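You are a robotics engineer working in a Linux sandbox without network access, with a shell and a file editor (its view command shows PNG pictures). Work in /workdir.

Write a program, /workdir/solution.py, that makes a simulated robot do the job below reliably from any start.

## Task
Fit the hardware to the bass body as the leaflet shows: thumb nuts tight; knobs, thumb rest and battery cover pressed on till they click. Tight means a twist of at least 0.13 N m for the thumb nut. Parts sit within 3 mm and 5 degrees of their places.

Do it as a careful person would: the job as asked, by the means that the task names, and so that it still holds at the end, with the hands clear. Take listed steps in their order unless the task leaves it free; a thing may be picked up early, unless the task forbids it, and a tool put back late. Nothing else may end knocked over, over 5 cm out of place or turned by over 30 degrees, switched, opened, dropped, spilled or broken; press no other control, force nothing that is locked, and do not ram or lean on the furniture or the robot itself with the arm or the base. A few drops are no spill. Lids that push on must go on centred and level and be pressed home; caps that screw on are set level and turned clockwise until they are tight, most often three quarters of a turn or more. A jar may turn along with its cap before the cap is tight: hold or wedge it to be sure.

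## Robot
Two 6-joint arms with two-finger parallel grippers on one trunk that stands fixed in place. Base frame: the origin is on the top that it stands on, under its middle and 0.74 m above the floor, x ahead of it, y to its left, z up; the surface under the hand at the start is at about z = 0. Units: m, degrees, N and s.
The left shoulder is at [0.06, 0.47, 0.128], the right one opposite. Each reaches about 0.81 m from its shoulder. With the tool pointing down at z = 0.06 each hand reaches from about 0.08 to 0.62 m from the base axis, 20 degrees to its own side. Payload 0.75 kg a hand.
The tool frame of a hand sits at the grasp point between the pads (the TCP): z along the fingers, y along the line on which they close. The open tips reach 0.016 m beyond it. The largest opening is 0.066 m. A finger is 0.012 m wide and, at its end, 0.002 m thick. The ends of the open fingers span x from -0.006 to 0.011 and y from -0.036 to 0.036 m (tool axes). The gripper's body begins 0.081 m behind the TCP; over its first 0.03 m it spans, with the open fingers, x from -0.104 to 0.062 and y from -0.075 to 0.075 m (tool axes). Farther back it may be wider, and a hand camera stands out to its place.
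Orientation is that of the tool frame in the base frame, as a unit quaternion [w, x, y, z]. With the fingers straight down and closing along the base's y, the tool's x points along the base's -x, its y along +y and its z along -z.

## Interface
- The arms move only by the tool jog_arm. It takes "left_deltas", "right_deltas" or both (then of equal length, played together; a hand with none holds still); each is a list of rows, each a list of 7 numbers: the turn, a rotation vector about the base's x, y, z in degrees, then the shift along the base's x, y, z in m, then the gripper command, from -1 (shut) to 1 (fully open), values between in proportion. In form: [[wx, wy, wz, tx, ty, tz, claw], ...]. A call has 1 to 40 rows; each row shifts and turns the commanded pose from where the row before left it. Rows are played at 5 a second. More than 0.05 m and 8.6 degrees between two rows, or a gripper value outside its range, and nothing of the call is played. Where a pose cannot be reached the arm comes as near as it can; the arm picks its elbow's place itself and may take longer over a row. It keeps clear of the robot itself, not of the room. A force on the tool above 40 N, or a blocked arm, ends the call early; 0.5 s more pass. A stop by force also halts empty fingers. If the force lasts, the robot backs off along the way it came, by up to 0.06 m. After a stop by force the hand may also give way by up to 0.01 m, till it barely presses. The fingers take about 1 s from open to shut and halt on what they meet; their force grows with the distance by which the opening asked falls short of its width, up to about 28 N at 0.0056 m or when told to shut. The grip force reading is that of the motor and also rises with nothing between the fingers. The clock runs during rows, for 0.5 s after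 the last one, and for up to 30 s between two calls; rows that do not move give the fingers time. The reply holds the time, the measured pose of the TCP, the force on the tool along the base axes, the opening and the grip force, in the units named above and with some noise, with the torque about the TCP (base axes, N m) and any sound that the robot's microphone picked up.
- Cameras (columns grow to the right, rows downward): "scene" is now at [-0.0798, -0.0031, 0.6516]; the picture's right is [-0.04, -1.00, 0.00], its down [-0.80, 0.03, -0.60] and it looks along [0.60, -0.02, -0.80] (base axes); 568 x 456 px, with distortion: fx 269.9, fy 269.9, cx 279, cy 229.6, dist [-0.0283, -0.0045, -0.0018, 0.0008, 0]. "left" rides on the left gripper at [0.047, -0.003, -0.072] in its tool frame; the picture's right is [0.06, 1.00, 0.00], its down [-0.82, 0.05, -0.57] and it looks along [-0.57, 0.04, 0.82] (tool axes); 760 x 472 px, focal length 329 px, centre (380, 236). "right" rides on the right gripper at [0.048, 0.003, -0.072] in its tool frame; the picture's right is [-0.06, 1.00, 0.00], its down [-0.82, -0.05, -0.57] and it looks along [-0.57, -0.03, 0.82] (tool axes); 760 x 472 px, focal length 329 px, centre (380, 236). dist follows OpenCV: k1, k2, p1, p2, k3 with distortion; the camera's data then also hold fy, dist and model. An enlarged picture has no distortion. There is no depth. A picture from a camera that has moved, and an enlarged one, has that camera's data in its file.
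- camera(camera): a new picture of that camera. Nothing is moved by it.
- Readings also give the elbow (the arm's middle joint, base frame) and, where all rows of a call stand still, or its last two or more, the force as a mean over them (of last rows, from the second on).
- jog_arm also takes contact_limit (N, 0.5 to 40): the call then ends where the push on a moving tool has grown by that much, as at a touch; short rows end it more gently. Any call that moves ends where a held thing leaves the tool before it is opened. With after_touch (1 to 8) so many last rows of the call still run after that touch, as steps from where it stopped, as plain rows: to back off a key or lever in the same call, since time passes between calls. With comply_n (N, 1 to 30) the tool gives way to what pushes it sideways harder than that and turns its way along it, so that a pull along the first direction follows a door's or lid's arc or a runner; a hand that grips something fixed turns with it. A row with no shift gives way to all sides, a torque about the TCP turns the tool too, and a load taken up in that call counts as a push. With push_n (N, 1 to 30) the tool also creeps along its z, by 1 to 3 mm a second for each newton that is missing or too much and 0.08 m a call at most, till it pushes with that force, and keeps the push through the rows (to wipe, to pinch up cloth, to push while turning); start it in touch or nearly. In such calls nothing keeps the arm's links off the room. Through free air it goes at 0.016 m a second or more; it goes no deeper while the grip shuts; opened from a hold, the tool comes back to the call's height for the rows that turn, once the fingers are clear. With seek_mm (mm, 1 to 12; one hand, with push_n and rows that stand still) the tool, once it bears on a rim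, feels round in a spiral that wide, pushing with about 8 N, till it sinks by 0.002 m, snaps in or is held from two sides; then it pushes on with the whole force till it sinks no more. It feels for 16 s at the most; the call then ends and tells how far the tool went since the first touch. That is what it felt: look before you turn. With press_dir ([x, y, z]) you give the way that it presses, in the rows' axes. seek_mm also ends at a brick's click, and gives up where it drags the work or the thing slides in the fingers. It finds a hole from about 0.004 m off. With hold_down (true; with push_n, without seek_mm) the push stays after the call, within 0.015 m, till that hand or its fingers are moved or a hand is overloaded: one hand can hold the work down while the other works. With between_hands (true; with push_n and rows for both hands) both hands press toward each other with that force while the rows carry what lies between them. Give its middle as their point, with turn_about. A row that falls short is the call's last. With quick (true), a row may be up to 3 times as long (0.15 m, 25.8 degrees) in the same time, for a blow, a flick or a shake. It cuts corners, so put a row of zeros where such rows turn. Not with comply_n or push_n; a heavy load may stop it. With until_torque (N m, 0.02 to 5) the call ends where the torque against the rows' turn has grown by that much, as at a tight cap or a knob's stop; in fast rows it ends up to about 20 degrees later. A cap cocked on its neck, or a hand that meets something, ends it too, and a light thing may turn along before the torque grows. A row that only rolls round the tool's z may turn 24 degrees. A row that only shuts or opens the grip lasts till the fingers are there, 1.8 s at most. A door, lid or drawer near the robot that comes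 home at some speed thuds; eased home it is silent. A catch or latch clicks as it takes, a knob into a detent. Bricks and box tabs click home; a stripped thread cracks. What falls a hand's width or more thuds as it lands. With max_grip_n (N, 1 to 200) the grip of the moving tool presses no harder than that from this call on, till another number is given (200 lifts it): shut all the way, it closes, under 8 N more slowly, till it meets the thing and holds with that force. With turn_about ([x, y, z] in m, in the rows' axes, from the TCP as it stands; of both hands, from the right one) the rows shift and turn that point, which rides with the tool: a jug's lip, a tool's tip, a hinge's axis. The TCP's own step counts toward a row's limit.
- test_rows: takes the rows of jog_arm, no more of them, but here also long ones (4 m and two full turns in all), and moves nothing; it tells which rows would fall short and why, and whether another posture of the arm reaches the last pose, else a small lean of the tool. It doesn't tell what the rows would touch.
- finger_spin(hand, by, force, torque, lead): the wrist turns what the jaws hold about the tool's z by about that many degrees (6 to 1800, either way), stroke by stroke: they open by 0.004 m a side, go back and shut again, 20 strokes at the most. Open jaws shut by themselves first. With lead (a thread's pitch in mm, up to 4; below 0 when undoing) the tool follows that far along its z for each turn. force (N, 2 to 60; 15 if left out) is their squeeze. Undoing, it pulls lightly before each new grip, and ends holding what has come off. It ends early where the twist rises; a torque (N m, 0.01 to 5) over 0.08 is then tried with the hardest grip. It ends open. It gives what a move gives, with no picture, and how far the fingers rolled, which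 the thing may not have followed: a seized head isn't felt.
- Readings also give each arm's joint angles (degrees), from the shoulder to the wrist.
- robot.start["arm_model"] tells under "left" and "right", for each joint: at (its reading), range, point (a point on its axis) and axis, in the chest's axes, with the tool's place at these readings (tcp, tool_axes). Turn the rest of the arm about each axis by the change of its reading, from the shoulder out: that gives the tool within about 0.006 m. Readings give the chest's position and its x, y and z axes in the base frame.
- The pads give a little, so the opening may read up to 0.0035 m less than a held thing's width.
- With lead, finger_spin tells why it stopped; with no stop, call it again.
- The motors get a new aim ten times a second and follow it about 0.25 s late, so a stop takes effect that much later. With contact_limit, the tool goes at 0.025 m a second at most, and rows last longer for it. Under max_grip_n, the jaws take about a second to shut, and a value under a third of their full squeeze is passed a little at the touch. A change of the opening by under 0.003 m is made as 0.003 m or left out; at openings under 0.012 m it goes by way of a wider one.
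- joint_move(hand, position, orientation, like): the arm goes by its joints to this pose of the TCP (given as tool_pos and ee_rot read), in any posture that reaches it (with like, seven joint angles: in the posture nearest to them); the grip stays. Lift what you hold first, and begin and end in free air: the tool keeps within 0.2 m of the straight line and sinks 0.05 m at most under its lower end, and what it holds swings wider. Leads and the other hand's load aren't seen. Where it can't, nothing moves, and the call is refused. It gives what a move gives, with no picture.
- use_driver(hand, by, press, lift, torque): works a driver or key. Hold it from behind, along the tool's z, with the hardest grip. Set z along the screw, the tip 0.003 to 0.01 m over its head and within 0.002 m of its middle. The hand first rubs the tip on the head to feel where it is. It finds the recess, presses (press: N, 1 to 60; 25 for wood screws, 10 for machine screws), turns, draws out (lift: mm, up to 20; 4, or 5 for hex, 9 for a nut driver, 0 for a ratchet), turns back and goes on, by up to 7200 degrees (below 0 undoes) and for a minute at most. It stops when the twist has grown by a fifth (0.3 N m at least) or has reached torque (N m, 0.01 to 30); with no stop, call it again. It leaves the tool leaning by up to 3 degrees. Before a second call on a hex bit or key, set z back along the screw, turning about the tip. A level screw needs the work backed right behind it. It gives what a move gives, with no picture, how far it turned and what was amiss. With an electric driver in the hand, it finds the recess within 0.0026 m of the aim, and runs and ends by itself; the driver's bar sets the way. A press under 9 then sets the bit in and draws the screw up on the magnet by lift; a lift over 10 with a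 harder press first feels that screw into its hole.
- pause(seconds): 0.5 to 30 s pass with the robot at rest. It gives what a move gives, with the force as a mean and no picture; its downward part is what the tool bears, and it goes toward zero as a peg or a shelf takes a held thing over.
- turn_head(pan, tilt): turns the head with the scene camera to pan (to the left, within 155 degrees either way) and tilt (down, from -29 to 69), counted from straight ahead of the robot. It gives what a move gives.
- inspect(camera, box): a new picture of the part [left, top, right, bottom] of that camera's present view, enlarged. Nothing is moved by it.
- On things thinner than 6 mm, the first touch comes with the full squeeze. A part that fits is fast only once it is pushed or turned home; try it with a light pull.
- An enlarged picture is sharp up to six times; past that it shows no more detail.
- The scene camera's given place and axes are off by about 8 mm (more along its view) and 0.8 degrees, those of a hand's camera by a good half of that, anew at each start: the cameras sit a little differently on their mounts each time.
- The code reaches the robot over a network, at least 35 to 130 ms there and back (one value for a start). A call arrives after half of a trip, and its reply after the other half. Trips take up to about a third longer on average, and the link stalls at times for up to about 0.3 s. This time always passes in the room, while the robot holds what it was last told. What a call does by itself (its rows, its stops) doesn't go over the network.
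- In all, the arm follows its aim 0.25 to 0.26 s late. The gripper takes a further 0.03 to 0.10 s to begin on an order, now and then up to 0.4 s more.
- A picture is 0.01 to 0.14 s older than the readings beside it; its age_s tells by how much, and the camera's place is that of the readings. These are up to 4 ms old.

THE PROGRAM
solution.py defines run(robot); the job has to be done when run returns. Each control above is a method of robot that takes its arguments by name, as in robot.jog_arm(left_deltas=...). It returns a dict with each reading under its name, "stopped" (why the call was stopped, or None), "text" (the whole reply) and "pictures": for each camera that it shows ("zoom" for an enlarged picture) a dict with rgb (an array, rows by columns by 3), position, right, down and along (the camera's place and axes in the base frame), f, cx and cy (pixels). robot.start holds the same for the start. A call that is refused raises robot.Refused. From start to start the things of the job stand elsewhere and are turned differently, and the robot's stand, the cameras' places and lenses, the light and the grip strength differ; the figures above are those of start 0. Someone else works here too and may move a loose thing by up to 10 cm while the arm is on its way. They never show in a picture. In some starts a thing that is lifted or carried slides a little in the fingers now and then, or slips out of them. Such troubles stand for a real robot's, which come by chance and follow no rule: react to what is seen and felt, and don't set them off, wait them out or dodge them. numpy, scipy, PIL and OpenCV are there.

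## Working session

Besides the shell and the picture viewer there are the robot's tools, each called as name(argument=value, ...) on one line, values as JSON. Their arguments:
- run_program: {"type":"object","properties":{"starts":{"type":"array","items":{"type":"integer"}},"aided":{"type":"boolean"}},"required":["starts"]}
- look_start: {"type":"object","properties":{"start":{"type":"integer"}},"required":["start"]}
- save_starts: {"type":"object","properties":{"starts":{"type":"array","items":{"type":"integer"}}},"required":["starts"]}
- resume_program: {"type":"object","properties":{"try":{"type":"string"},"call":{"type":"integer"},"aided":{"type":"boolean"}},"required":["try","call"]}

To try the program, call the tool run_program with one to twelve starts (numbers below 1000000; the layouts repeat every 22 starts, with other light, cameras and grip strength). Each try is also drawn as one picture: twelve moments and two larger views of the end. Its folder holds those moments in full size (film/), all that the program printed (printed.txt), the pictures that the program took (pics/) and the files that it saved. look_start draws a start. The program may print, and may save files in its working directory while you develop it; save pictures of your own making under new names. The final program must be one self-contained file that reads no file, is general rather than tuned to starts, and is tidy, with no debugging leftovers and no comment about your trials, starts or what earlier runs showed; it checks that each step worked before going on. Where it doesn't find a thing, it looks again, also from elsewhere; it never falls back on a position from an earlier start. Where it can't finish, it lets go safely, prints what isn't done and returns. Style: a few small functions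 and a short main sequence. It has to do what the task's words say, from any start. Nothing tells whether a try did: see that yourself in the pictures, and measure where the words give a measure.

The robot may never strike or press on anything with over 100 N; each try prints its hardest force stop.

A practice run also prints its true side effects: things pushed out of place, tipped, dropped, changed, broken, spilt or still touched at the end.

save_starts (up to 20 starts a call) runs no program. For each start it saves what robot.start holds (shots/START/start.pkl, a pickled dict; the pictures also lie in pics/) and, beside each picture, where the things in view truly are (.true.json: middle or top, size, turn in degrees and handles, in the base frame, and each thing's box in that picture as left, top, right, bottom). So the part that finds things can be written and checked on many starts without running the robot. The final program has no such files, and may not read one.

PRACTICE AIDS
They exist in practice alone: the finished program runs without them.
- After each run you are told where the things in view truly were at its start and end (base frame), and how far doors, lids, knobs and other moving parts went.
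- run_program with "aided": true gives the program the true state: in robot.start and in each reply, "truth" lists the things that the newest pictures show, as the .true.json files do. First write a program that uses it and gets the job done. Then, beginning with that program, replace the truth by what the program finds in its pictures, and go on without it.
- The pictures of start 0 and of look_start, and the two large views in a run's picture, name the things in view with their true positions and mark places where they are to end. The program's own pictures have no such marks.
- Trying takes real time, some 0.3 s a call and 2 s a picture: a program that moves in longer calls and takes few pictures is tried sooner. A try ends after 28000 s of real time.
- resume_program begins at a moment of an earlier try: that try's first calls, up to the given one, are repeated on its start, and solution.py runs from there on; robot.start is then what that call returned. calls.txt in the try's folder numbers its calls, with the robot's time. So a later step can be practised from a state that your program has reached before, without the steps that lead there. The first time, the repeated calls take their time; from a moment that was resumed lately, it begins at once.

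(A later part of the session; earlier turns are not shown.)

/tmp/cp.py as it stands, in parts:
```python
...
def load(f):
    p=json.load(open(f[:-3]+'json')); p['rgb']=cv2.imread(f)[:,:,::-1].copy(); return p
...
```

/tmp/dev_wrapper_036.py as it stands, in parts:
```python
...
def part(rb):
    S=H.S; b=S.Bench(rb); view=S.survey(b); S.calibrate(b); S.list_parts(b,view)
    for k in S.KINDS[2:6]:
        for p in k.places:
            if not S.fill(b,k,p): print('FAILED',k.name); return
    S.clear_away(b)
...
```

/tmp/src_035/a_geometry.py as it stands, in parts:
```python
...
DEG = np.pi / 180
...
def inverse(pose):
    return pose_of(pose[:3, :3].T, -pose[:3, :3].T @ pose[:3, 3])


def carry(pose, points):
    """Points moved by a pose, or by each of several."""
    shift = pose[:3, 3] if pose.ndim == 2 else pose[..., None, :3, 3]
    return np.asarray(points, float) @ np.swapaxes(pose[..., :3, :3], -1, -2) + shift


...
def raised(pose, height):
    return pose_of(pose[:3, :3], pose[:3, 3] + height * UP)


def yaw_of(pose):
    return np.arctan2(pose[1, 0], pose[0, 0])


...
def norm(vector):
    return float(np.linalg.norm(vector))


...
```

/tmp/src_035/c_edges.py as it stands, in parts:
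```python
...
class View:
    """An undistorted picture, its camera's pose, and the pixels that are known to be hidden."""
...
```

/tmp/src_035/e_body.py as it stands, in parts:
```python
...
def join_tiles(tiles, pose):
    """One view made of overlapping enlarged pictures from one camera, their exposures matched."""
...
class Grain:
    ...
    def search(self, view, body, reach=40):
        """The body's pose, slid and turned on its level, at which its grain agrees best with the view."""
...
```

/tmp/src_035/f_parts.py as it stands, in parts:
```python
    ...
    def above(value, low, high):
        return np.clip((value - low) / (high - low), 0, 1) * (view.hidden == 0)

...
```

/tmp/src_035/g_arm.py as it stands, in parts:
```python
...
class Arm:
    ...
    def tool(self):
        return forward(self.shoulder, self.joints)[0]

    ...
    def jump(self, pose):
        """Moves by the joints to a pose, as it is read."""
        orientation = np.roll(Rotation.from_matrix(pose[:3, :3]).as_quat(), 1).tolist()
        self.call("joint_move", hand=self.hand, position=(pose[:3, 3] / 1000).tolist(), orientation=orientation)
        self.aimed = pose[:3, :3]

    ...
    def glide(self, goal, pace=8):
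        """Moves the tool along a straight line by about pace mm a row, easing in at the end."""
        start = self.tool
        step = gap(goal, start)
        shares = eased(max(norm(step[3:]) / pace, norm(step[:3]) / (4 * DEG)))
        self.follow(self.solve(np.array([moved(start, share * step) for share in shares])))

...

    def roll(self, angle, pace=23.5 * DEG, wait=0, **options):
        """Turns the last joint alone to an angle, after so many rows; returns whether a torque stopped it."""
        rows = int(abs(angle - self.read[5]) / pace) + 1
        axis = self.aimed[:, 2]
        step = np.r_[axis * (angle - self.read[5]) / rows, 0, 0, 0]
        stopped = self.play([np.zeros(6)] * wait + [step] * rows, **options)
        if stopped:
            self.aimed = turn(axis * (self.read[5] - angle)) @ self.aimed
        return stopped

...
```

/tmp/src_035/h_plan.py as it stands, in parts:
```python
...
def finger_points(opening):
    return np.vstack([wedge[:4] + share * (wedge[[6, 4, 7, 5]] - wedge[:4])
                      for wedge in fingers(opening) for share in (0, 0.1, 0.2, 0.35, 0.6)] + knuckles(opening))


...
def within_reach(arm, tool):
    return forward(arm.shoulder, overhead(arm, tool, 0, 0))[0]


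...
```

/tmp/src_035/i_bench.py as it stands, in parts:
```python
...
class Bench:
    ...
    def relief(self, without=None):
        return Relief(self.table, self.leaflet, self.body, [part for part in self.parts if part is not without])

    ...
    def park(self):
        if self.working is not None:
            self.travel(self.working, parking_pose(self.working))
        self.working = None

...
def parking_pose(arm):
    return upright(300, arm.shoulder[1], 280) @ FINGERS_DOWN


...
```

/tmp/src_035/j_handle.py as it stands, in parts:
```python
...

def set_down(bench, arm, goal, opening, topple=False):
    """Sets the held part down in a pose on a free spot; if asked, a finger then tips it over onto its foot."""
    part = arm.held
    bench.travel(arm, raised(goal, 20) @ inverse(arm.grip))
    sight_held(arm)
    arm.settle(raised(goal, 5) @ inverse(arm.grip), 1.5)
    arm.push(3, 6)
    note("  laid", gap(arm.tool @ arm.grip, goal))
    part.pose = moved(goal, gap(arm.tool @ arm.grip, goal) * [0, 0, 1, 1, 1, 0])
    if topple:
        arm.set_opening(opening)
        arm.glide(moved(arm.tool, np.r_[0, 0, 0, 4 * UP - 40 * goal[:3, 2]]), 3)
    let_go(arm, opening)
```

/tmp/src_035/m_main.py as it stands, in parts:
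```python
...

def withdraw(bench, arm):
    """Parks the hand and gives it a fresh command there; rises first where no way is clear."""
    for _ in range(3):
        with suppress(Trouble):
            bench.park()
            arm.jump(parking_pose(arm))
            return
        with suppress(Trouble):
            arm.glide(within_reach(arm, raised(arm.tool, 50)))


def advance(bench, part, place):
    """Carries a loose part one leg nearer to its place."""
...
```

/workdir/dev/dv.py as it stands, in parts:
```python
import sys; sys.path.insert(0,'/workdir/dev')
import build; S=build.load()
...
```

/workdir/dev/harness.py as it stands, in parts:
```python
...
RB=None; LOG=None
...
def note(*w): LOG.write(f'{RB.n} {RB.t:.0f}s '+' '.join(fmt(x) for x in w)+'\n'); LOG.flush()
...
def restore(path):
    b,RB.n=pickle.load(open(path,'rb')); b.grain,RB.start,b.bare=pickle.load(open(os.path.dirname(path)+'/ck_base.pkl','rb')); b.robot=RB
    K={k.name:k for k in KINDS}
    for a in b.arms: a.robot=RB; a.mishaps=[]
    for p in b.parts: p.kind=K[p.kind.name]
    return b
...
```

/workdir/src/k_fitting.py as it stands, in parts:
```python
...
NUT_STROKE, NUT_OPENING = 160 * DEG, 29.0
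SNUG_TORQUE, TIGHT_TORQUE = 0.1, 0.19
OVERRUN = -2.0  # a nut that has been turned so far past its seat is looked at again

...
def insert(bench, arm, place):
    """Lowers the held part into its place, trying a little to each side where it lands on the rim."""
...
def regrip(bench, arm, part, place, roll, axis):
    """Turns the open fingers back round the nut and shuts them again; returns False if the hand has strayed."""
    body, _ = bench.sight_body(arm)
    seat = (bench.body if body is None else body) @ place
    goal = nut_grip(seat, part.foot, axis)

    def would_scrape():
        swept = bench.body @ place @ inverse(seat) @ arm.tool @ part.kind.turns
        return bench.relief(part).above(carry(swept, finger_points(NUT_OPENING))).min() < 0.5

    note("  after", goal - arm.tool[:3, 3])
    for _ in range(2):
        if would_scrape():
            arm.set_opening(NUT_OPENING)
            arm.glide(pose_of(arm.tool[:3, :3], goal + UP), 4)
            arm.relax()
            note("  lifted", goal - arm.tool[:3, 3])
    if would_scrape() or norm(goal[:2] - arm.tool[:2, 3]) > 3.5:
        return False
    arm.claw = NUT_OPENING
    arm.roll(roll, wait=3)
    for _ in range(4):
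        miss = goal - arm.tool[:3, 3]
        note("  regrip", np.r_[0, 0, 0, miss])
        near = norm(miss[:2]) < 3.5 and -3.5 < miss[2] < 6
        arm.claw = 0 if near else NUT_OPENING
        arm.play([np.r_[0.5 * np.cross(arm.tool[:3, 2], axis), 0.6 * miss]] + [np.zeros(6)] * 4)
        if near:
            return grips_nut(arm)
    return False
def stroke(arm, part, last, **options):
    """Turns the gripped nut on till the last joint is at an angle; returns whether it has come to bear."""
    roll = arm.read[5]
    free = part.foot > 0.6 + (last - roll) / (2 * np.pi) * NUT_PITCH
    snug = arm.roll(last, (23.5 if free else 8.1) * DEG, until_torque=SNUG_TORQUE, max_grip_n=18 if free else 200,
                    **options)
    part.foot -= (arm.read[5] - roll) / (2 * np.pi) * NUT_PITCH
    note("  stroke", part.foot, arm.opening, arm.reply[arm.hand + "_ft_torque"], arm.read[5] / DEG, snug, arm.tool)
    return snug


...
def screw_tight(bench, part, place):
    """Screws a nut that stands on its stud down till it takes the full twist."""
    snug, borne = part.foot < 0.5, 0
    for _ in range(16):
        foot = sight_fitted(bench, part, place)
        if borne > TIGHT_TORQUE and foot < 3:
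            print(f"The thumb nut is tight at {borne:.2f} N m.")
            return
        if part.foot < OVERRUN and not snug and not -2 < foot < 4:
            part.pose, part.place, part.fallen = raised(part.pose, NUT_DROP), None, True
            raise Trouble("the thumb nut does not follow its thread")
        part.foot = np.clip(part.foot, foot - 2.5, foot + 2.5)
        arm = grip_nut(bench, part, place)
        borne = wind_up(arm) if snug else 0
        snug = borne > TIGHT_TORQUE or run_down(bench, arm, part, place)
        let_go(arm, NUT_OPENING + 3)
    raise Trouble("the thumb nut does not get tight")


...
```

```bash
cd /workdir; show(){ grep -v "stops so far': .*}$" runs/036_start$1/log.txt | awk -v a=$2 -v b=$3 '$1>=a && $1<=b' | cut -c1-170; echo; }; show 118 420 475; show 85 520 546; show 77 515 541; show 77 338 353; show 58 248 260
```

```text
433 889s   tighten True 22 [0.0, 0.13, 0.16, 0.16, 0.18, 0.19, 0.17, 0.17, 0.17, 0.15, 0.14, 0.14, 0.11, 0.16, 0.05, 0.05, 0.06, 0.07, 0.05, 0.2, 0.21, 0.25] 19.10
436 892s   body 262 [ 0.07 -0.02 -0.03] [0.14 0.31 0.19]
437 892s   fitted thumb nut 0.88 1.00 [-0.43  0.3   0.02] [-0.1  -0.64  0.68]
437 892s CK 7
437 892s LEG thumb nut right 20.20 0.00 relay (508.1 -522.8 0.0 90.0°) (285.4 0.0 40.0 0.0°) 2.31
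439 898s   sight thumb nut 0.88 0.43 1.00 [-0.19  0.   -0.04] [-0.07 -0.16  1.48]
444 911s   settle 4 [0.07 0.06 0.04] [-1.06 -0.3  -0.62]
445 913s   down [ 0.03 -0.04  0.07] [ 1.08 -0.1  -0.04]
446 914s   grip 19.10 20.20 25.60 [0.05 0.04 0.03] [1.37 0.05 0.96]
449 923s   held 0.87 0.92 0.76 [-0.09  0.06 -0.03] [0.28 0.22 0.01] [-0.02  0.24 -0.02] [-0.04  0.18  0.87]
450 926s   settle 0 [-0.02 -0.05  0.32] [-0.22 -0.72  0.12]
451 928s   laid [ 0.19 -0.03 -0.29] [-0.16  0.78  1.29]
453 932s LEG thumb nut left 20.20 0.00 fit (285.2 0.8 40.0 -0.3°) (423.0 29.5 45.0 -123.0°) 0.35
456 942s   sight thumb nut 0.78 0.25 1.00 [0.   0.34 0.  ] [-0.02  0.02  0.92]
458 947s   settle 1 [-0.27  0.18 -0.13] [-0.21 -0.78  0.22]
459 950s   down [ 0.26 -0.31 -0.17] [ 1.03  0.23 -1.22]
460 950s   grip 19.10 20.20 25.90 [ 0.17 -0.44  0.45] [ 0.99 -0.05 -0.04]
463 958s   body 297 [-0.1  0.   0. ] [-0.01 -0.64  0.17]
464 958s   held 0.93 0.94 0.79 [ 0.04  0.58 -0.  ] [-0.06  0.2   0.25] [0.04 0.7  0.04] [0.02 0.2  0.19]
465 962s   settle 0 [ 0.06 -0.02 -0.04] [-0.11  0.41 -0.9 ]
466 962s   body 233 [-0.11 -0.05  0.1 ] [ 0.22 -0.2   0.26]
467 965s TROUBLE thumb nut stopped in row 10 (left hand): the force on the tool passed its limit at 40 N (the readings are from after the stop); the commanded pose is now
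471 975s   held 0.90 0.90 0.81 [-0.11  0.22 -0.05] [-0.32 -0.    0.26] [-0.12  0.23 -0.09] [-0.33 -0.    0.28]
474 983s   settle 2 [0.3  0.26 0.14] [ 0.55  0.87 -2.02]
475 985s   laid [-0.45 -0.32 -0.12] [-0.28 -1.08 -0.02]

520 1113s   pushed [ 0.29 -0.2  -0.18] [-0.9   0.4   8.52] [-6.9, -7.7, 0.4]
521 1113s   body 150 [ 0.    0.01 -0.26] [ 0.15 -0.59 -0.31]
522 1113s   held 0.74 0.93 0.79 [ 0.11 -1.23  0.03] [-0.24  0.17 -0.63] [0.03 2.54 0.1 ] [-0.22  0.09  0.12]
522 1113s   OUT 8.76 [-1.85  1.35 -0.01] [-1.14  2.06  8.49]
524 1116s   held 0.92 0.93 0.80 [-0.03  0.12  0.06] [ 0.08  0.01 -0.07] [-0.04  0.17  0.16] [ 0.11  0.02 -0.11]
527 1124s   settle 2 [0.22 0.06 0.2 ] [ 0.61 -0.56  1.48]
528 1124s   body 150 [-0.04  0.12  0.17] [-0.35 -0.13  0.  ]
528 1124s   aimed (0, 0) [0.17 0.18 0.38] [ 0.21 -0.11  0.9 ]
529 1126s   pushed [ 0.01 -0.37 -0.38] [0.41 0.38 6.81] [4.7, 5.8, 12.9]
530 1126s   body 147 [ 0.05  0.04 -0.  ] [ 0.25 -0.04 -0.22]
531 1126s   held 0.92 0.92 0.78 [-0.27  0.41  0.03] [0.7  0.   0.25] [-0.29  0.49  0.04] [0.75 0.01 0.2 ]
531 1126s   IN 6.46 [-0.25  0.17 -0.39] [-0.25 -0.12  6.43]
532 1129s   stroke 5.75 19.20 [0.09, -0.07, 0.01] 159.92 False (430.3 -28.3 72.8 70.1°)
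535 1132s   body 381 [-0.07  0.01 -0.01] [-0.04 -0.15 -0.69]
536 1132s   fitted thumb nut 0.81 1.00 [-0.02 -0.22 -0.05] [0.43 0.32 7.5 ]
538 1137s   body 344 [-0.03  0.09 -0.1 ] [ 0.02  0.16 -0.38]
541 1145s   settle 2 [ 0.29 -0.1   0.12] [-0.51 -0.05  0.6 ]
542 1147s   down [ 0.69 -0.46  0.07] [0.67 0.57 5.15]
543 1148s   down [-0.12 -0.18 -0.16] [ 1.1  -0.7   4.25]
544 1150s   down [-0.36  0.29  0.11] [-1.62 -0.16 -4.78]
544 1150s TROUBLE thumb nut the hand does not get there

515 1061s   body 186 [-0.05  0.07  0.03] [-0.14 -0.24 -0.21]
523 1082s   settle 7 [-0.05  0.1   0.14] [ 0.12 -0.78  0.3 ]
523 1082s   aimed (0, 0) [-0.05  0.1   0.14] [ 0.12 -0.78  0.3 ]
524 1084s   pushed [-0.22 -0.07 -0.26] [0.3  0.42 6.57] [-0.8, 0.6, 10.4]
525 1084s   body 190 [-0.04  0.09 -0.02] [-0.26  0.21 -0.21]
526 1084s   held 0.93 0.94 0.79 [ 0.15  0.59 -0.04] [-0.04 -0.09  0.08] [ 0.17  0.78 -0.19] [ 0.08 -0.1  -0.03]
526 1084s   IN 6.62 [ 0.34 -0.29 -0.2 ] [0.45 0.29 6.57]
527 1086s   stroke 5.97 19.30 [0.11, -0.07, 0.02] 159.17 False (432.0 80.7 71.3 -26.0°)
530 1089s   body 239 [ 0.05  0.05 -0.09] [ 0.48  0.02 -0.35]
531 1089s   fitted thumb nut 0.85 1.00 [-0.12 -0.42 -0.01] [0.11 0.04 5.96]
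533 1094s   body 337 [-0.02  0.1   0.12] [-0.18  0.15 -0.17]
537 1104s   settle 3 [-0.15 -0.13 -0.06] [0.13 0.03 1.59]
538 1106s   down [ 0.01 -0.07 -0.01] [-0.2   0.12 -1.41]
539 1107s   down [-0.14 -0.22  0.01] [ 1.22 -1.49  7.11]
540 1109s   down [ 0.04  0.35 -0.06] [-2.02  0.59 -5.22]
540 1109s TROUBLE thumb nut the hand does not get there

340 715s   tighten True 21 [0.0, 0.16, 0.17, 0.15, 0.19, 0.16, 0.16, 0.2, 0.13, 0.16, 0.15, 0.16, 0.1, 0.09, 0.11, 0.06, -0.05, 0.07, 0.09, 0.21, 0.22] 19.10
343 718s   body 38 [ 0.07 -0.06 -0.01] [-0.15 -0.05  0.29]
344 718s   fitted thumb nut 0.88 1.00 [-0.14  0.62  0.  ] [-0.31  0.1   0.3 ]
344 718s   TRUTH [446. -74.  56.] 149.00 0 [48. 64.]
344 718s CK 6
344 718s LEG thumb nut right 20.20 24.00 relay (669.4 -289.9 0.0 -120.0°) (256.2 -116.9 0.0 -60.0°) 5.23
346 726s   sight thumb nut 0.80 0.41 1.00 [0.02 0.   0.08] [-0.43 -0.45  1.72]
348 732s   settle 1 [-0.14 -0.06  0.14] [-0.67 -0.61 -0.84]
349 734s   down [0.14 0.02 0.18] [-0.15  0.6  -0.16]
350 735s   grip 19.40 20.20 29.20 [0.36 0.01 0.1 ] [-0.45  0.82  1.53]
352 741s    > jog_arm stopped in row 7 (right hand): the held thing left the tool 
352 741s TROUBLE thumb nut stopped in row 7 (right hand): the held thing left the tool; the commanded pose is now the measured one

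249 570s   body 401 [ 0.01  0.01 -0.  ] [ 0.04  0.45 -0.5 ]
250 570s   fitted thumb nut 0.89 1.00 [-0.2   0.53  0.12] [-0.31  0.23  0.42]
250 570s CK 5
250 570s LEG thumb nut right 20.20 0.00 fit (490.4 -311.5 0.0 -0.0°) (111.3 90.5 48.0 69.9°) 0.20
253 579s   sight thumb nut 0.83 0.25 1.00 [-0.01  0.36  0.57] [-1.27 -0.17 -0.61]
255 584s   settle 1 [ 0.19  0.21 -0.21] [-0.23 -0.66 -0.78]
256 586s   down [-0.12  0.22  0.07] [ 0.47 -0.26  1.09]
257 587s   grip 18.90 20.20 32.90 [-0.21 -0.21  0.3 ] [1.5  0.11 2.69]
259 592s    > jog_arm stopped in row 7 (right hand): the held thing left the tool 
259 592s TROUBLE thumb nut stopped in row 7 (right hand): the held thing left the tool; the commanded pose is now the measured one
```

```bash
cd /workdir; python3 - <<'E'
import pickle,numpy as np
L=pickle.load(open('runs/036_start118/log.pkl','rb'))
for i in range(452,470):
    n,k,q=L[i-1]
    if n!='jog_arm': continue
    r=np.array(k['left_deltas'])
    print(i,len(r),np.round(r[:,:3].sum(0),1),np.round(r[:,3:6].sum(0)*1000,1),round(r[-1,6],2),{a:b for a,b in k.items() if 'deltas' not in a},'|',np.round(np.array(q['left_tool_pos'])*1000,1),q['left_contact_force'],q['left_joint angles'],q['left_grip_width'])
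print(np.round(np.array(L[466][1]['left_deltas'])*[1,1,1,1000,1000,1000,1],1))
E
```

```text
Traceback (most recent call last):
  File "<stdin>", line 6, in <module>
KeyError: 'left_deltas'
```

```bash
cd /workdir; python3 - <<'E'
import pickle,numpy as np
np.set_printoptions(suppress=True,linewidth=200)
L=pickle.load(open('runs/036_start118/log.pkl','rb'))
for i in range(461,470):
    n,k,q=L[i-1]
    if n!='jog_arm' or 'left_deltas' not in k: continue
    r=np.array(k['left_deltas'])
    print(i,len(r),np.round(r[:,:3].sum(0),1),np.round(r[:,3:6].sum(0)*1000,1),round(r[-1,6],2),{a:b for a,b in k.items() if 'deltas' not in a},'|',np.round(np.array(q['left_tool_pos'])*1000,1),q['left_contact_force'],q['left_joint angles'],q['left_grip_width'])
print(np.round(np.array(L[466][1]['left_deltas'])*[1,1,1,1000,1000,1000,1],1))
print(L[466][2]['text'][-400:])
E
grep -h -i "hardest" runs/03[356]_start*/printed.txt | head; for d in runs/035_start92 runs/036_start118; do grep -n -i "40 N" $d/printed.txt $d/calls.txt | head -3 | cut -c1-250; done
```

```text
461 9 [-1.7 -0.8  0.1] [ 1.4 -2.8 27.8] -1.0 {} | [284.6  -1.7  68.6] [1.5, -3.1, -1.4] [64.9, 37.1, 0.0, 65.0, -1.0, 77.8, 65.4] 0.0191
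462 24 [   5.3    1.  -122.6] [138.8  33.   13.3] -1.0 {} | [423.3  27.3  97. ] [-9.4, 11.4, -3.0] [51.0, 55.9, 0.0, 24.5, -1.0, 101.1, -71.5] 0.0191
465 10 [-1.2 -1.  -0.2] [ -0.8  -0.4 -22.6] -1.0 {} | [423.7  26.8  77.8] [0.8, -1.7, 2.8] [51.0, 51.4, 0.0, 37.0, -1.2, 91.1, -71.4] 0.0191
467 10 [ 0.  -0.1  0.1] [ 0.   0.5 -1.1] -1.0 {} | [423.4  29.3  73.3] [-3.0, 3.5, -0.7] [50.9, 51.1, 0.0, 38.4, -1.3, 90.5, -71.7] 0.0191
469 10 [-0.3 -0.2  0.2] [ 0.7 -0.9 22.6] -1.0 {} | [424.7  27.8 102.3] [-9.0, 11.4, -3.1] [51.0, 51.2, 0.0, 32.6, -1.5, 95.1, -71.7] 0.0191
[[ -1.3  -3.    0.7  -0.1  -3.5  33.4  -1. ]
 [ -0.1  -1.6   0.8  -0.5  -0.2  16.4  -1. ]
 [  0.    0.    0.    0.    0.    0.   -1. ]
 [  0.5   1.   -0.1   0.8   2.   -9.7  -1. ]
 [  0.8   1.2  -0.3  -0.1   0.5 -16.3  -1. ]
 [  0.    0.8  -0.3   0.1   0.4  -8.1  -1. ]
 [  0.    0.8  -0.3  -0.    0.5  -8.1  -1. ]
 [  0.    0.6  -0.2  -0.1   0.5  -6.2  -1. ]
 [  0.    0.2  -0.1  -0.    0.2  -2.5  -1. ]
 [  0.    0.    0.    0.    0.    0.   -1. ]]
8, 0.4289]
left joints allow a turn about the tool's z of: [100.0, -240.0]
chest position: [0.0, -0.0, 0.1281]
chest axes: [[1.0, 0.0, 0.0], [0.0, 1.0, 0.0], [0.0, 0.0, 1.0]]
head pan, tilt: [0.0, 58.0]
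stops so far: 1, the hardest at 40 N
stopped in row 10 (left hand): the force on the tool passed its limit at 40 N (the readings are from after the stop); the commanded pose is now the measured one
runs/035_start92/printed.txt:6:Trying again with the thumb nut: stopped in row 4 (left hand): the force on the tool passed its limit at 40 N (the readings are from after the stop); the commanded pose is now the measured one
```

```bash
cd /workdir/dev; cat > /tmp/e37.py <<'E'
import sys; sys.path.insert(0,'/workdir/dev')
from ed import sub
W='''def withdraw(bench, arm):
    """Parks the hand and gives it a fresh command there; rises first where no way is clear."""
    for _ in range(3):
        with suppress(Trouble):
            bench.park()
            arm.jump(parking_pose(arm))
            return
        with suppress(Trouble):
            arm.glide(within_reach(arm, raised(arm.tool, 50)))


'''
import re
p='/workdir/src/m_main.py'; s=open(p).read(); assert W in s; open(p,'w').write(s.replace(W,''))
p='/workdir/src/j_handle.py'; s=open(p).read(); a='def set_down(bench'; open(p,'w').write(s.replace(a,W+a))
p='/workdir/src/k_fitting.py'; s=open(p).read()
def r(a,b):
    global s
    assert s.count(a)==1,a
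    s=s.replace(a,b)
r('''    def would_scrape():
        swept = bench.body @ place @ inverse(seat) @ arm.tool @ part.kind.turns
        return bench.relief(part).above(carry(swept, finger_points(NUT_OPENING))).min() < 0.5
''','''    def headroom():
        swept = bench.body @ place @ inverse(seat) @ arm.tool @ part.kind.turns
        return bench.relief(part).above(carry(swept, finger_points(NUT_OPENING))).min()
''')
r('''        if would_scrape():
''','''        if headroom() < 0.5:
''')
r('''    if would_scrape() or norm(goal[:2] - arm.tool[:2, 3]) > 3.5:
        return False
    arm.claw = NUT_OPENING
    arm.roll(roll, wait=3)
''','''    if headroom() < 0.5 or norm(goal[:2] - arm.tool[:2, 3]) > 3.5:
        return False
    arm.claw = NUT_OPENING
    note("  headroom", headroom())
    if arm.roll(roll, FAST_ROLL if headroom() > 5 else SLOW_ROLL, 3, until_torque=SNUG_TORQUE):
        return False
''')
r('''    snug = arm.roll(last, (23.5 if free else 8.1) * DEG, until_torque=SNUG_TORQUE, max_grip_n=18 if free else 200,
                    **options)
''','''    snug = arm.roll(last, FAST_ROLL if free else SLOW_ROLL, until_torque=SNUG_TORQUE, max_grip_n=18 if free else 200,
                    **options)
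''')
r('''SNUG_TORQUE, TIGHT_TORQUE = 0.1, 0.19
''','''FAST_ROLL, SLOW_ROLL = 23.5 * DEG, 8.7 * DEG  # a row
SNUG_TORQUE, TIGHT_TORQUE = 0.1, 0.19
''')
r('''returns False if the hand has strayed."""''','''returns False if they stray or catch."""''')
r('''            print(f"The thumb nut is tight at {borne:.2f} N m.")
''','''            print(f"The thumb nut is tight at {borne:.2f} N m.")
            withdraw(bench, arm)
''')
r('''    snug, borne = part.foot < 0.5, 0
''','''    arm, snug, borne = None, part.foot < 0.5, 0
''')
open(p,'w').write(s)
p='/workdir/src/g_arm.py'; s=open(p).read()
r('def roll(self, angle, pace=23.5 * DEG, wait=0, **options):','def roll(self, angle, pace, wait=0, **options):')
open(p,'w').write(s)
E
python3 /tmp/e37.py; cd ..; grep -n "\.roll(" src/*.py | grep -v np.roll; cat dev/dv.py | head -30; cat dev/build.py; diff -r src /tmp/src_035
```

```text
src/k_fitting.py:184:    if arm.roll(roll, FAST_ROLL if headroom() > 5 else SLOW_ROLL, 3, until_torque=SNUG_TORQUE):
src/k_fitting.py:201:    snug = arm.roll(last, FAST_ROLL if free else SLOW_ROLL, until_torque=SNUG_TORQUE, max_grip_n=18 if free else 200,
import sys; sys.path.insert(0,'/workdir/dev')
import build; S=build.load()
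globals().update({k:v for k,v in S.__dict__.items() if not k.startswith('__')})
import pickle,glob,json,time,os
import data as D
from sheet import sheet
np.set_printoptions(precision=2,suppress=True,linewidth=160)
def mm(C): C=C.copy(); C[:3,3]*=1000; return C
def campose(p): return mm(D.cam_pose(p))
def toolpose(r,h): return mm(D.read_pose(r,h))
def sh(d): return f"{np.round(np.degrees(d[:3]),2)} {np.round(d[3:],2)}"
def overlay(view,items,size=300,gamma=0.6,half=None,centre=None,spacing=5):
    """crop around first item with outline dots"""
    shape,pose=items[0][:2]
    u=view.project(carry(pose,np.vstack(shape.solids+shape.marks)))
    u=np.clip(u,-10,np.array(view.rgb.shape[1::-1])+10)
    c=(u.max(0)+u.min(0))/2 if centre is None else centre; half=half or (u.max(0)-u.min(0)).max()*0.6+4; k=size/(2*half)
    M=np.array([[k,0,size/2-k*c[0]],[0,k,size/2-k*c[1]]])
    im=cv2.warpAffine(view.rgb,M,(size,size),flags=cv2.INTER_CUBIC); im=(255*(im/255.)**gamma).astype(np.uint8)
    for j,it in enumerate(items):
        P,n,_=outline(view,it[0],it[1],max(spacing/k,1)); u=view.project(carry(it[1],P)); ok=view.shows(u)
        for p in (u@M[:,:2].T+M[:,2])[ok]:
            x,y=np.rint(p).astype(int)
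            if 0<=x<size and 0<=y<size: im[y,x]=it[2] if len(it)>2 else (0,255,0)
    return im
def label(im,t): im=np.ascontiguousarray(im); cv2.putText(im,t,(2,12),0,0.42,(0,255,255),1); return im
def fit_params(make,theta,obs,doubt,rounds=4,reach=1.0,sig=None,verbose=True):
    """obs: list of [view,pose,extra]; make(theta dict, extra)->Shape; joint LS on params and poses"""
    names=list(theta); t=np.array([theta[k] for k in names],float); t0=t.copy(); sig=np.array([(sig or {}).get(k,3.0) for k in names])
    priors=[o[1].copy() for o in obs]
import glob,sys,os,re
def text(): return ''.join(open(f).read() for f in sorted(glob.glob('/workdir/src/*.py')))
def final(): return ''.join(l for l in text().splitlines(True) if not re.match(r'\s*(note|snap|checkpoint)\(',l))
def load(ns=None):
    import types
    m=types.ModuleType('sol'); sys.modules['sol']=m; m.note=m.snap=m.checkpoint=lambda *a,**k:None
    for f in sorted(glob.glob('/workdir/src/*.py')): exec(compile(open(f).read(),f,'exec'),m.__dict__)
    return m
if __name__=='__main__':
    t=final(); compile(t,'solution.py','exec'); open(sys.argv[1] if sys.argv[1:] else '/workdir/solution.py','w').write(t); print(len(t.splitlines()),'lines; longest',max(map(len,t.splitlines())))
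diff -r src/g_arm.py /tmp/src_035/g_arm.py
171c171
<     def roll(self, angle, pace, wait=0, **options):
---
>     def roll(self, angle, pace=23.5 * DEG, wait=0, **options):
diff -r src/j_handle.py /tmp/src_035/j_handle.py
113,123d112
< def withdraw(bench, arm):
<     """Parks the hand and gives it a fresh command there; rises first where no way is clear."""
<     for _ in range(3):
<         with suppress(Trouble):
<             bench.park()
<             arm.jump(parking_pose(arm))
<             return
<         with suppress(Trouble):
<             arm.glide(within_reach(arm, raised(arm.tool, 50)))
< 
< 
diff -r src/k_fitting.py /tmp/src_035/k_fitting.py
7d6
< FAST_ROLL, SLOW_ROLL = 23.5 * DEG, 8.7 * DEG  # a row
155c154
<     tips = max(foot + 7.5, 9 + 10 * norm(axis[:2]))
---
>     tips = max(foot + 5.5, 9 + 10 * norm(axis[:2]))
164c163
<     """Turns the open fingers back round the nut and shuts them again; returns False if they stray or catch."""
---
>     """Turns the open fingers back round the nut and shuts them again; returns False if the hand has strayed."""
169c168
<     def headroom():
---
>     def would_scrape():
171c170
<         return bench.relief(part).above(carry(swept, finger_points(NUT_OPENING))).min()
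---
>         return bench.relief(part).above(carry(swept, finger_points(NUT_OPENING))).min() < 0.5
174,181c173,179
<     for _ in range(2):
<         if headroom() < 0.5:
<             arm.set_opening(NUT_OPENING)
<             arm.glide(pose_of(arm.tool[:3, :3], goal + UP), 4)
<             arm.relax()
<             note("  lifted", goal - arm.tool[:3, 3])
<     if headroom() < 0.5 or norm(goal[:2] - arm.tool[:2, 3]) > 3.5:
<         return False
---
>     if would_scrape():
>         arm.set_opening(NUT_OPENING)
>         arm.glide(pose_of(arm.tool[:3, :3], goal + UP), 4)
>         arm.relax()
>         note("  lifted", goal - arm.tool[:3, 3])
>         if would_scrape() or norm(goal[:2] - arm.tool[:2, 3]) > 3.5:
>             return False
183,186c181,182
<     note("  headroom", headroom())
<     if arm.roll(roll, FAST_ROLL if headroom() > 5 else SLOW_ROLL, 3, until_torque=SNUG_TORQUE):
<         return False
<     for _ in range(4):
---
>     arm.roll(roll, wait=3)
>     for _ in range(2):
201c197
<     snug = arm.roll(last, FAST_ROLL if free else SLOW_ROLL, until_torque=SNUG_TORQUE, max_grip_n=18 if free else 200,
---
>     snug = arm.roll(last, (23.5 if free else 8.1) * DEG, until_torque=SNUG_TORQUE, max_grip_n=18 if free else 200,
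257c253
<     arm, snug, borne = None, part.foot < 0.5, 0
---
>     snug, borne = part.foot < 0.5, 0
262d257
<             withdraw(bench, arm)
diff -r src/m_main.py /tmp/src_035/m_main.py
66a67,77
> def withdraw(bench, arm):
>     """Parks the hand and gives it a fresh command there; rises first where no way is clear."""
>     for _ in range(3):
>         with suppress(Trouble):
>             bench.park()
>             arm.jump(parking_pose(arm))
>             return
>         with suppress(Trouble):
>             arm.glide(within_reach(arm, raised(arm.tool, 50)))
> 
> 
```

```bash
cd /workdir; cat src/l_search.py; sed -n 1,167p src/e_body.py
```

```text
# ---------------------------------------------------------------- looking again for what is lost

NEAR, FAR = 35, 70  # radii of search


def look_over(bench, point, distance):
    """Brings a hand's camera over a point, so far from it, and returns that arm."""
    tools = np.array([upright(yaw=yaw * DEG) @ twist(np.r_[0, lean * DEG, 0, 0, 0, 0]) @ FINGERS_DOWN
                      for yaw in range(0, 360, 15) for lean in (-40, -25, -12, 0, 12, 25)])
    eye = bench.arms[0].eye
    tools[:, :3, 3] = point - tools[:, :3, :3] @ carry(eye, (0, -0.3 * distance, distance))
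    slant = np.arccos(((tools @ eye)[:, 2, 3] - point[2]) / distance / np.hypot(1, 0.3) * 0.999)
    arm, tool = handiest(bench, tools, np.abs(slant / DEG - 20) / 15, finger_points(FULL_OPENING) + 20 * UP)
    bench.travel(arm, tool)
    if arm.claw < FULL_OPENING:
        arm.set_opening(FULL_OPENING)
    return arm


def uncluttered(bench, view):
    """The view with the edges of all known things hidden; the faces of the long ones stay in view."""
    for part in bench.parts:
        shape = part.kind.shape
        view.hide(outline(view, shape, part.pose, 2)[0][:, None] if part.kind.long else shape.solids, part.pose, 1)
    for rim, _ in POCKETS + [PREAMP_WELL, NECK_POCKET]:
        view.hide(np.stack([rim, np.roll(rim, 1, 0)], 1), bench.body, 1)
    view.hide(STUDS, bench.body, 1)
    view.hide([np.insert(side, 2, z, axis=1) for side in np.stack([BODY_RIM, np.roll(BODY_RIM, 1, 0)], 1)
               for z in (-3, -BODY_TOP)], bench.body, 3)
    view.hide([LEAFLET], bench.leaflet, 3)
    return view


def hovering(relief, kind, pose):
    """How far a part in this pose would be above what is under it."""
    points = carry(pose, kind.bulk)
    return (points[:, 2] - relief.under(points[:, None] + circle(14, 0)).min(1)).min()


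def confirm(bench, relief, kind, rough):
    """The pose of a part that a fit from afar suggests, as seen from close by, or None."""
    middle = carry(rough, kind.middle)
    view = uncluttered(bench, close_view(look_over(bench, middle, 150), kind, rough, most=2))
    fit = find_close_up(view, kind, np.r_[middle[:2], carry(rough, kind.points)[:, 2].min()])
    height = 0 if kind.long else hovering(relief, kind, fit.pose)
    snap("close", view, [(kind.shape, fit.pose)])
    note("  examine", kind.name, fit.support, fit.all_round, fit.seen, fit.pose, tilt_of(fit.pose) / DEG, height)
    clear = fit.support > (0.6 if kind.colour == "pale" else 0.68) and fit.all_round > 0.42 and fit.seen > 0.45
    return view.slid(fit.pose, -height) if clear and abs(height) < 10 and has_colour(view, kind, fit.pose) else None


def examine(bench, kind, point, radius):
    """The pose of a part that lies near a point, whichever way up, or None."""
    relief = bench.relief()
    around = relief.under(lattice(*[(middle - radius, middle + radius) for middle in point[:2]], pitch=20))
    levels = [z for z in (0, BODY_TOP) if (np.abs(around - z) < 20).any()] or [0]
    view = uncluttered(bench, look_over(bench, np.r_[point[:2], levels[-1]], 160 + radius).look())
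    fits = [fit for z in levels for fit in find_any_way_up(view, kind, np.r_[point[:2], z], radius, 2)
            if fit.support > 0.42 and fit.all_round > 0.25 and has_colour(view, kind, fit.pose)]
    fits.sort(key=lambda fit: -fit.evidence + max(abs(hovering(relief, kind, fit.pose)) - 15, 0))
    snap("examine", view, [(kind.shape, fit.pose) for fit in fits[:3]] or [(BODY, bench.body)], half=200, size=500)
    tried = []
    for fit in fits:
        middle = carry(fit.pose, kind.middle)
        if len(tried) < 2 and all(norm(middle - other) > 20 for other in tried):
            tried.append(middle)
            pose = confirm(bench, relief, kind, fit.pose)
            if pose is not None:
                return pose
    return None


def look_again(bench):
    """A new view of the whole table, by which the body's place is brought up to date."""
    bench.park()
    for arm in bench.arms:
        arm.jump(parking_pose(arm))
    view = bench.scene(WHOLE_TABLE, 3)
    body = bench.grain.search(View(view.picture, view.pose), bench.body, 110)
    note("  again", gap(body, bench.body))
    if norm(gap(body, bench.body) / spread(2, 4)) > 1:
        bench.move_body(body)
    bench.body_in_doubt = False
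    return view


def strays(bench, view, kind):
    """Points at which the scene camera sees something that is neither a known part nor the bare scene."""
    view, relief = View(view.picture, view.pose), bench.relief()
    bench.hide_surroundings(view)
    for part in bench.parts:
        view.hide([part.kind.points], part.pose, 4)
    points = []
    for pixel in thickest(changes(view, bench.bare), np.sqrt(kind.size[0] * kind.size[1]) / 3, 3):
        on_body = view.cast(pixel, BODY_TOP + 8)
        points.append(on_body if relief.under(on_body) > 15 else view.cast(pixel, 8))
    snap("strays", view, [(Shape([post(30, 0, 0.1)]), pose_of(None, point)) for point in points] or [(BODY, bench.body)], half=500, size=900)
    return points


def hints(bench, kind):
    """Points around which to look for a lost part, and within what radius; the likeliest first."""
    last = bench.body[:3, 3] if bench.last_seen is None else bench.last_seen
    if bench.last_seen is not None:
        yield last, NEAR
    view = look_again(bench)
    points = strays(bench, view, kind)
    bench.hide_fixtures(view)
    bench.hide_parts(view, bench.body)
    maps = colour_maps(view)
    standing = [pose[:3, 3] for _, pose in find_kind(view, kind, 2, maps)]
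    points.sort(key=lambda point: norm(point[:2] - last[:2]) > 150)
    yield from ((point, NEAR) for point in points[:2] + standing + points[2:])
    yield last, FAR
    yield from ((view.cast(pixel, 8), NEAR) for pixel in seeds(view, kind, maps, 3))
    right, left, far = bench.table
    grid = lattice((60, far - 50), (right + 50, left - 50), (0, 0), pitch=1.5 * FAR)
    yield from ((point, FAR) for point in sorted(grid, key=lambda point: norm(point[:2] - last[:2])))


def lies_home(bench, kind, place):
    """The part that is seen to lie at a place, or None."""
    part = Part(kind, bench.body @ place, place)
    fit, seat, _ = fit_at_place(bench, part, place)
    return part if fit.support > 0.72 and fit.face > -3 and norm(gap(fit.pose, seat)[3:5]) < 2 else None


def lies_loose(bench, kind, point, radius):
    """The part that is seen to lie loose near a point, or None."""
    pose = examine(bench, kind, point, radius)
    if pose is None:
        return None
    wrong_face = kind.two_faced and pose[:3, 2] @ bench.last_up < 0
    return Part(kind, overturned(kind, pose) if wrong_face else pose, fallen=True)


def locate(bench, kind, place):
    """Searches the table and the body for a part that is not on the bench's list, and adds it."""
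    for point, radius in hints(bench, kind):
        part = None
        with suppress(Trouble):
            if norm(point[:2] - (bench.body @ place)[:2, 3]) < NEAR:
                part = lies_home(bench, kind, place)
        with suppress(Trouble):
            part = part or lies_loose(bench, kind, point, radius)
        if part is not None:
            bench.parts.append(part)
            bench.last_seen = None
            return part
    return None


# ---------------------------------------------------------------- finding the body

def join_tiles(tiles, pose):
    """One view made of overlapping enlarged pictures from one camera, their exposures matched."""
    f = max(tile["f"] for tile in tiles)
    boxes = [np.r_[-tile["cx"], -tile["cy"], tile["rgb"].shape[1] - tile["cx"], tile["rgb"].shape[0] - tile["cy"]]
             * f / tile["f"] for tile in tiles]
    low, high = np.min(boxes, 0)[:2], np.max(boxes, 0)[2:]
    size = tuple((high - low).astype(int))
    total, weight = np.zeros(size[::-1] + (3,), np.float32), np.full(size[::-1] + (1,), 1e-6, np.float32)
    for tile, box in zip(tiles, boxes):
        warp = np.c_[np.eye(2) * f / tile["f"], box[:2] - low]
        rgb = cv2.warpAffine(tile["rgb"].astype(np.float32), warp, size, flags=cv2.INTER_CUBIC)
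        inner = np.pad(np.ones(np.subtract(tile["rgb"].shape[:2], 6), np.uint8), 3)
        share = cv2.warpAffine(cv2.distanceTransform(inner, cv2.DIST_L1, 3), warp, size)[..., None]
        both = ((share > 1) & (weight > 1))[..., 0]
        if both.any():
            rgb *= (total[both] / weight[both]).mean(0) / rgb[both].mean(0)
        total += rgb * share
        weight += share
    view = View({"rgb": np.clip(total / weight, 0, 255).astype(np.uint8), "f": f, "cx": -low[0], "cy": -low[1]}, pose)
    view.hidden[weight[..., 0] < 1] = 1
    return view


def flatten(view, image, frame, corner, size, cell):
    """The image resampled on the plane z = 0 of a frame; columns go along its x and rows along its y."""
    lens = np.array([[view.f, 0, view.centre[0]], [0, view.f, view.centre[1]], [0, 0, 1]])
    cells = np.array([[cell, 0, corner[0]], [0, cell, corner[1]], [0, 0, 0], [0, 0, 1]])
    warp = lens @ (inverse(view.pose) @ frame)[:3] @ cells
    flat = cv2.warpPerspective(image, warp, size, flags=cv2.INTER_LINEAR | cv2.WARP_INVERSE_MAP)
    shown = cv2.warpPerspective(1 - view.hidden, warp, size, flags=cv2.INTER_NEAREST | cv2.WARP_INVERSE_MAP)
    ahead = warp[2, 0] * np.arange(size[0]) + warp[2, 1] * np.arange(size[1])[:, None] + warp[2, 2] > 10
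    return flat, (shown > 0) & ahead


def paint(image, points, corner, cell, value):
    cv2.fillPoly(image, [np.rint((points[:, :2] - corner) / cell * 8).astype(np.int32)], value, shift=3)


def guess_body(view, count):
    """Rough poses that the body may have, from its amber colour, its outline and its two black pockets."""
    corner, cell = np.array([0, -450]), 4
    flat, _ = flatten(view, view.smooth, upright(z=BODY_TOP), corner, (175, 225), cell)
    amber = np.log((flat[..., 0] + 10) / (flat[..., 2] + 10))
    amber = np.clip(amber - np.median(amber), 0, 0.4)
    guesses = []
    for yaw in np.arange(0, 360, 3) * DEG:
        stamp = np.zeros((141, 141), np.float32)
        for side_wall in (0, -12, -24):
            paint(stamp, carry(upright(side_wall, yaw=yaw), np.insert(BODY_RIM, 2, 0, axis=1)), -70 * cell, cell, 1)
        stamp -= 0.5 * cv2.dilate(stamp, np.ones((13, 13)))
        for mouth, _ in POCKETS[:2]:
            paint(stamp, carry(upright(yaw=yaw), mouth), -70 * cell, cell, -1)
        _, score, _, place = cv2.minMaxLoc(cv2.filter2D(amber, -1, stamp, borderType=cv2.BORDER_CONSTANT))
        guesses.append((score, upright(*(corner + cell * np.array(place)), BODY_TOP, yaw)))
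    distinct = []
    for _, pose in sorted(guesses, key=lambda guess: -guess[0]):
        if all(norm(gap(pose, other) / spread(7, 20)) > 1 for other in distinct):
            distinct.append(pose)
    return distinct[:count]


def find_body(view):
    """The bare body's pose, from its pockets."""
    fits = []
    for guess in guess_body(view, 5):
        poses = [guess @ upright(z=z, yaw=yaw * DEG) for yaw in np.arange(-4, 4.1) for z in (-15, 0, 15)]
        fits += [refine(view, BODY, pose, spread(1, 10), 3) for pose in search(view, BODY, poses, 20, 2, 4)]
    return max(fits, key=lambda fit: fit.support)


def levelled(camera, body):
    """The camera's and the body's poses, moved together so that the body lies level on the table."""
    level = upright(*body[:2, 3], BODY_TOP, yaw_of(body))
    return level @ inverse(body) @ camera, level


class Grain:
    """The wood grain of the body's top, by which any camera that sees it can be placed."""
    CORNER, SPAN = np.array([-190.0, -180.0]), np.array([470, 350])
    COARSE, FINE = 1.2, 0.4

    def __init__(self, view, body):
        self.maps = {}
        for cell in (self.COARSE, self.FINE):
            top = np.zeros((self.SPAN / cell).astype(int)[::-1], np.uint8)
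            paint(top, BODY_RIM, self.CORNER, cell, 1)
            for patch in (NECK_POCKET[0] * [1, 1.04, 1], BODY_SLOPE):
                paint(top, patch, self.CORNER, cell, 0)
            top = cv2.distanceTransform(top, cv2.DIST_L2, 3) * cell > 8
            view.hide(STUDS + [rim for rim, _ in POCKETS], body, 2)
            self.maps[cell] = self.figure(view, body, cell, top)

    def figure(self, view, body, cell, top=True):
        """The fine detail of the top as the view shows it, and where it is valid."""
        image = cv2.GaussianBlur(view.rgb[..., :2].mean(2, np.float32), (0, 0),
                                 np.clip(0.4 * cell * view.f / norm(view.pose[2, 3] - BODY_TOP), 0.3, 3))
        grey, valid = flatten(view, np.log(image + 10), body, self.CORNER, tuple((self.SPAN / cell).astype(int)), cell)
        valid = (valid & top).astype(np.float32)
        near, wide = (cv2.GaussianBlur(grey * valid, (0, 0), width / cell)
                      / (cv2.GaussianBlur(valid, (0, 0), width / cell) + 1e-6) for width in (0.4, 3))
        return (near - wide) * valid, valid

    def match(self, view, body, cell, half, reach):
        """Points of the top and the pixels at which the view shows them."""
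        known, known_valid = self.maps[cell]
        seen, seen_valid = self.figure(view, body, cell, known_valid > 0 if reach < 10 else True)
        whole = cv2.blur(known_valid * seen_valid, (2 * half + 1,) * 2) > (0.97 if reach < 10 else 0.75)
        edge, pairs = half + reach, []
        places = np.argwhere(whole[edge:-edge:half, edge:-edge:half]) * half + edge
        places = places[::len(places) // 500 + 1]
        for y, x in places:
            scores = cv2.matchTemplate(seen[y - edge:y + edge + 1, x - edge:x + edge + 1],
                                       known[y - half:y + half + 1, x - half:x + half + 1], cv2.TM_CCOEFF_NORMED)
            _, best, _, (i, j) = cv2.minMaxLoc(scores)
            if best > 0.55 and 0 < i < 2 * reach and 0 < j < 2 * reach:
                pairs.append((x, y, *(np.array([x + i, y + j]) - reach + summit(scores[j - 1:j + 2, i - 1:i + 2]))))
        pairs = np.array(pairs, float).reshape(-1, 2, 2)
        if len(pairs) >= 8:
            _, agree = cv2.findHomography(pairs[:, 0], pairs[:, 1], cv2.RANSAC, 2.0 if cell > 1 else 1.0)
            pairs = pairs[(agree.ravel() > 0) & (agree.sum() > 0.2 * len(places) or reach > 9)]
        points = np.insert(pairs * cell + self.CORNER, 2, 0, axis=2)
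        return points[:, 0], view.project(carry(body, points[:, 1]))

    def search(self, view, body, reach=40):
        """The body's pose, slid and turned on its level, at which its grain agrees best with the view."""
        known, _ = self.maps[self.COARSE]
        known, edge, results = np.clip(known, -0.04, 0.04), int(reach / self.COARSE), []
        for yaw in np.arange(-8, 8.1) * DEG:
            seen, valid = self.figure(view, body @ upright(yaw=yaw), self.COARSE)
            seen = np.clip(seen, -0.04, 0.04)
            shared, power = (cv2.matchTemplate(np.pad(image, edge), pattern, cv2.TM_CCORR)
                             for image, pattern in ((seen, known), (valid, known ** 2)))
            _, score, _, place = cv2.minMaxLoc(shared / np.sqrt(np.maximum(power, 0) + 0.2))
            results.append((score, yaw, *(np.array(place) - edge) * self.COARSE))
        _, yaw, x, y = max(results)
        return body @ upright(yaw=yaw) @ upright(x, y)

    def place_camera(self, view, body, doubt, rough=False):
        """Corrects the view's pose against the body; returns how many patches of grain agree."""
        stages = [(self.COARSE, 12, 30), (self.COARSE, 10, 6)] * rough + [(self.FINE, 10, 9), (self.FINE, 10, 4)]
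        given = view.pose
        for stage in stages:
            points, pixels = self.match(view, body, *stage)
            if len(points) < 8:
                view.pose = given
                return 0
            points = carry(body, points)
            noise = 0.2 * stage[0] / self.FINE * view.scale(points.mean(0)) * max(1, np.sqrt(len(points) / 30))

            def misses(step):
                view.pose = moved(given, step * doubt)
                return np.r_[(view.project(points) - pixels).ravel() / noise, step]

            misses(optimize.least_squares(misses, gap(view.pose, given) / doubt, loss="soft_l1").x)
        return len(points)


def summit(values):
    """Where the paraboloid through 3 x 3 values peaks, from their middle."""
    slope = np.array([values[1, 2] - values[1, 0], values[2, 1] - values[0, 1]]) / 2
    skew = (values[2, 2] + values[0, 0] - values[0, 2] - values[2, 0]) / 4
    bend = np.array([[values[1, ::2].sum(), skew], [skew, values[::2, 1].sum()]]) - np.eye(2) * 2.00001 * values[1, 1]
    return np.clip(-np.linalg.solve(bend, slope), -1, 1)
```

```bash
cd /workdir; python3 - <<'E'
def r(p,a,b):
    s=open(p).read(); assert s.count(a)==1,a; open(p,'w').write(s.replace(a,b))
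r('src/e_body.py','def search(self, view, body, reach=40):','def search(self, view, body, reach=40, swing=8):')
r('src/e_body.py','for yaw in np.arange(-8, 8.1) * DEG:\n            seen, valid','for yaw in np.arange(-swing, swing + 1) * DEG:\n            seen, valid')
r('src/l_search.py','bench.body, 110)','bench.body, 110, 40 if bench.body_in_doubt else 8)')
E
cat > /tmp/t_again.py <<'E'
import sys; sys.path.insert(0,'/workdir/dev')
from dv import *
import harness as H, json
d='/workdir/runs/036_start92'
class R: pass
H.RB=R(); b=H.restore(d+'/ck_7.pkl')
L=pickle.load(open(d+'/log.pkl','rb'))
n=lambda f:int(os.path.basename(f).split('_')[0])
pics=sorted(glob.glob(d+'/pics/*_zoom.png'),key=n)
calls=[i for i,(nm,k,q) in enumerate(L,1) if nm=='inspect']
fs=[f for f,i in zip(pics,calls) if 614<=i<=626]; print(len(pics),len(calls),[os.path.basename(f) for f in fs])
tiles=[]
for f,i in zip(pics,calls):
    if 614<=i<=626:
        p=dict(L[i-1][2]['pictures']['zoom']); p['rgb']=cv2.imread(f)[:,:,::-1].copy(); tiles.append(p)
v=join_tiles(tiles,b.scene_pose)
t=time.time(); body=b.grain.search(View(v.picture,v.pose),b.body,110,40); print(time.time()-t)
print(body[:3,3],yaw_of(body)/DEG,'was',b.body[:3,3],yaw_of(b.body)/DEG)
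for q in L[::-1]:
    tt=[t for t in q[2].get('truth') or [] if 'body' in t['name']]
    if tt: print(tt[0]); break
print([t for t in H.RB.start['truth'] if 'body' in t['name']])
E
python3 /tmp/t_again.py
```

```text
158 158 ['677_zoom.png', '678_zoom.png', '679_zoom.png', '680_zoom.png', '681_zoom.png', '682_zoom.png']
2.9723949432373047
[306.37 -91.51  40.  ] 30.943201117576265 was [261.54   1.94  40.  ] -5.056798882423736
{'name': 'bass body', 'centre': [0.338, -0.08, 0.028], 'size': [0.413, 0.284, 0.056], 'yaw': 31.0, 'tilt': 0, 'foot_top_z': [0.0, 0.056]}
[{'name': 'bass body', 'centre': [0.298, -0.005, 0.028], 'size': [0.413, 0.284, 0.056], 'yaw': -3.0, 'tilt': 0, 'foot_top_z': [0.0, 0.056]}]
```

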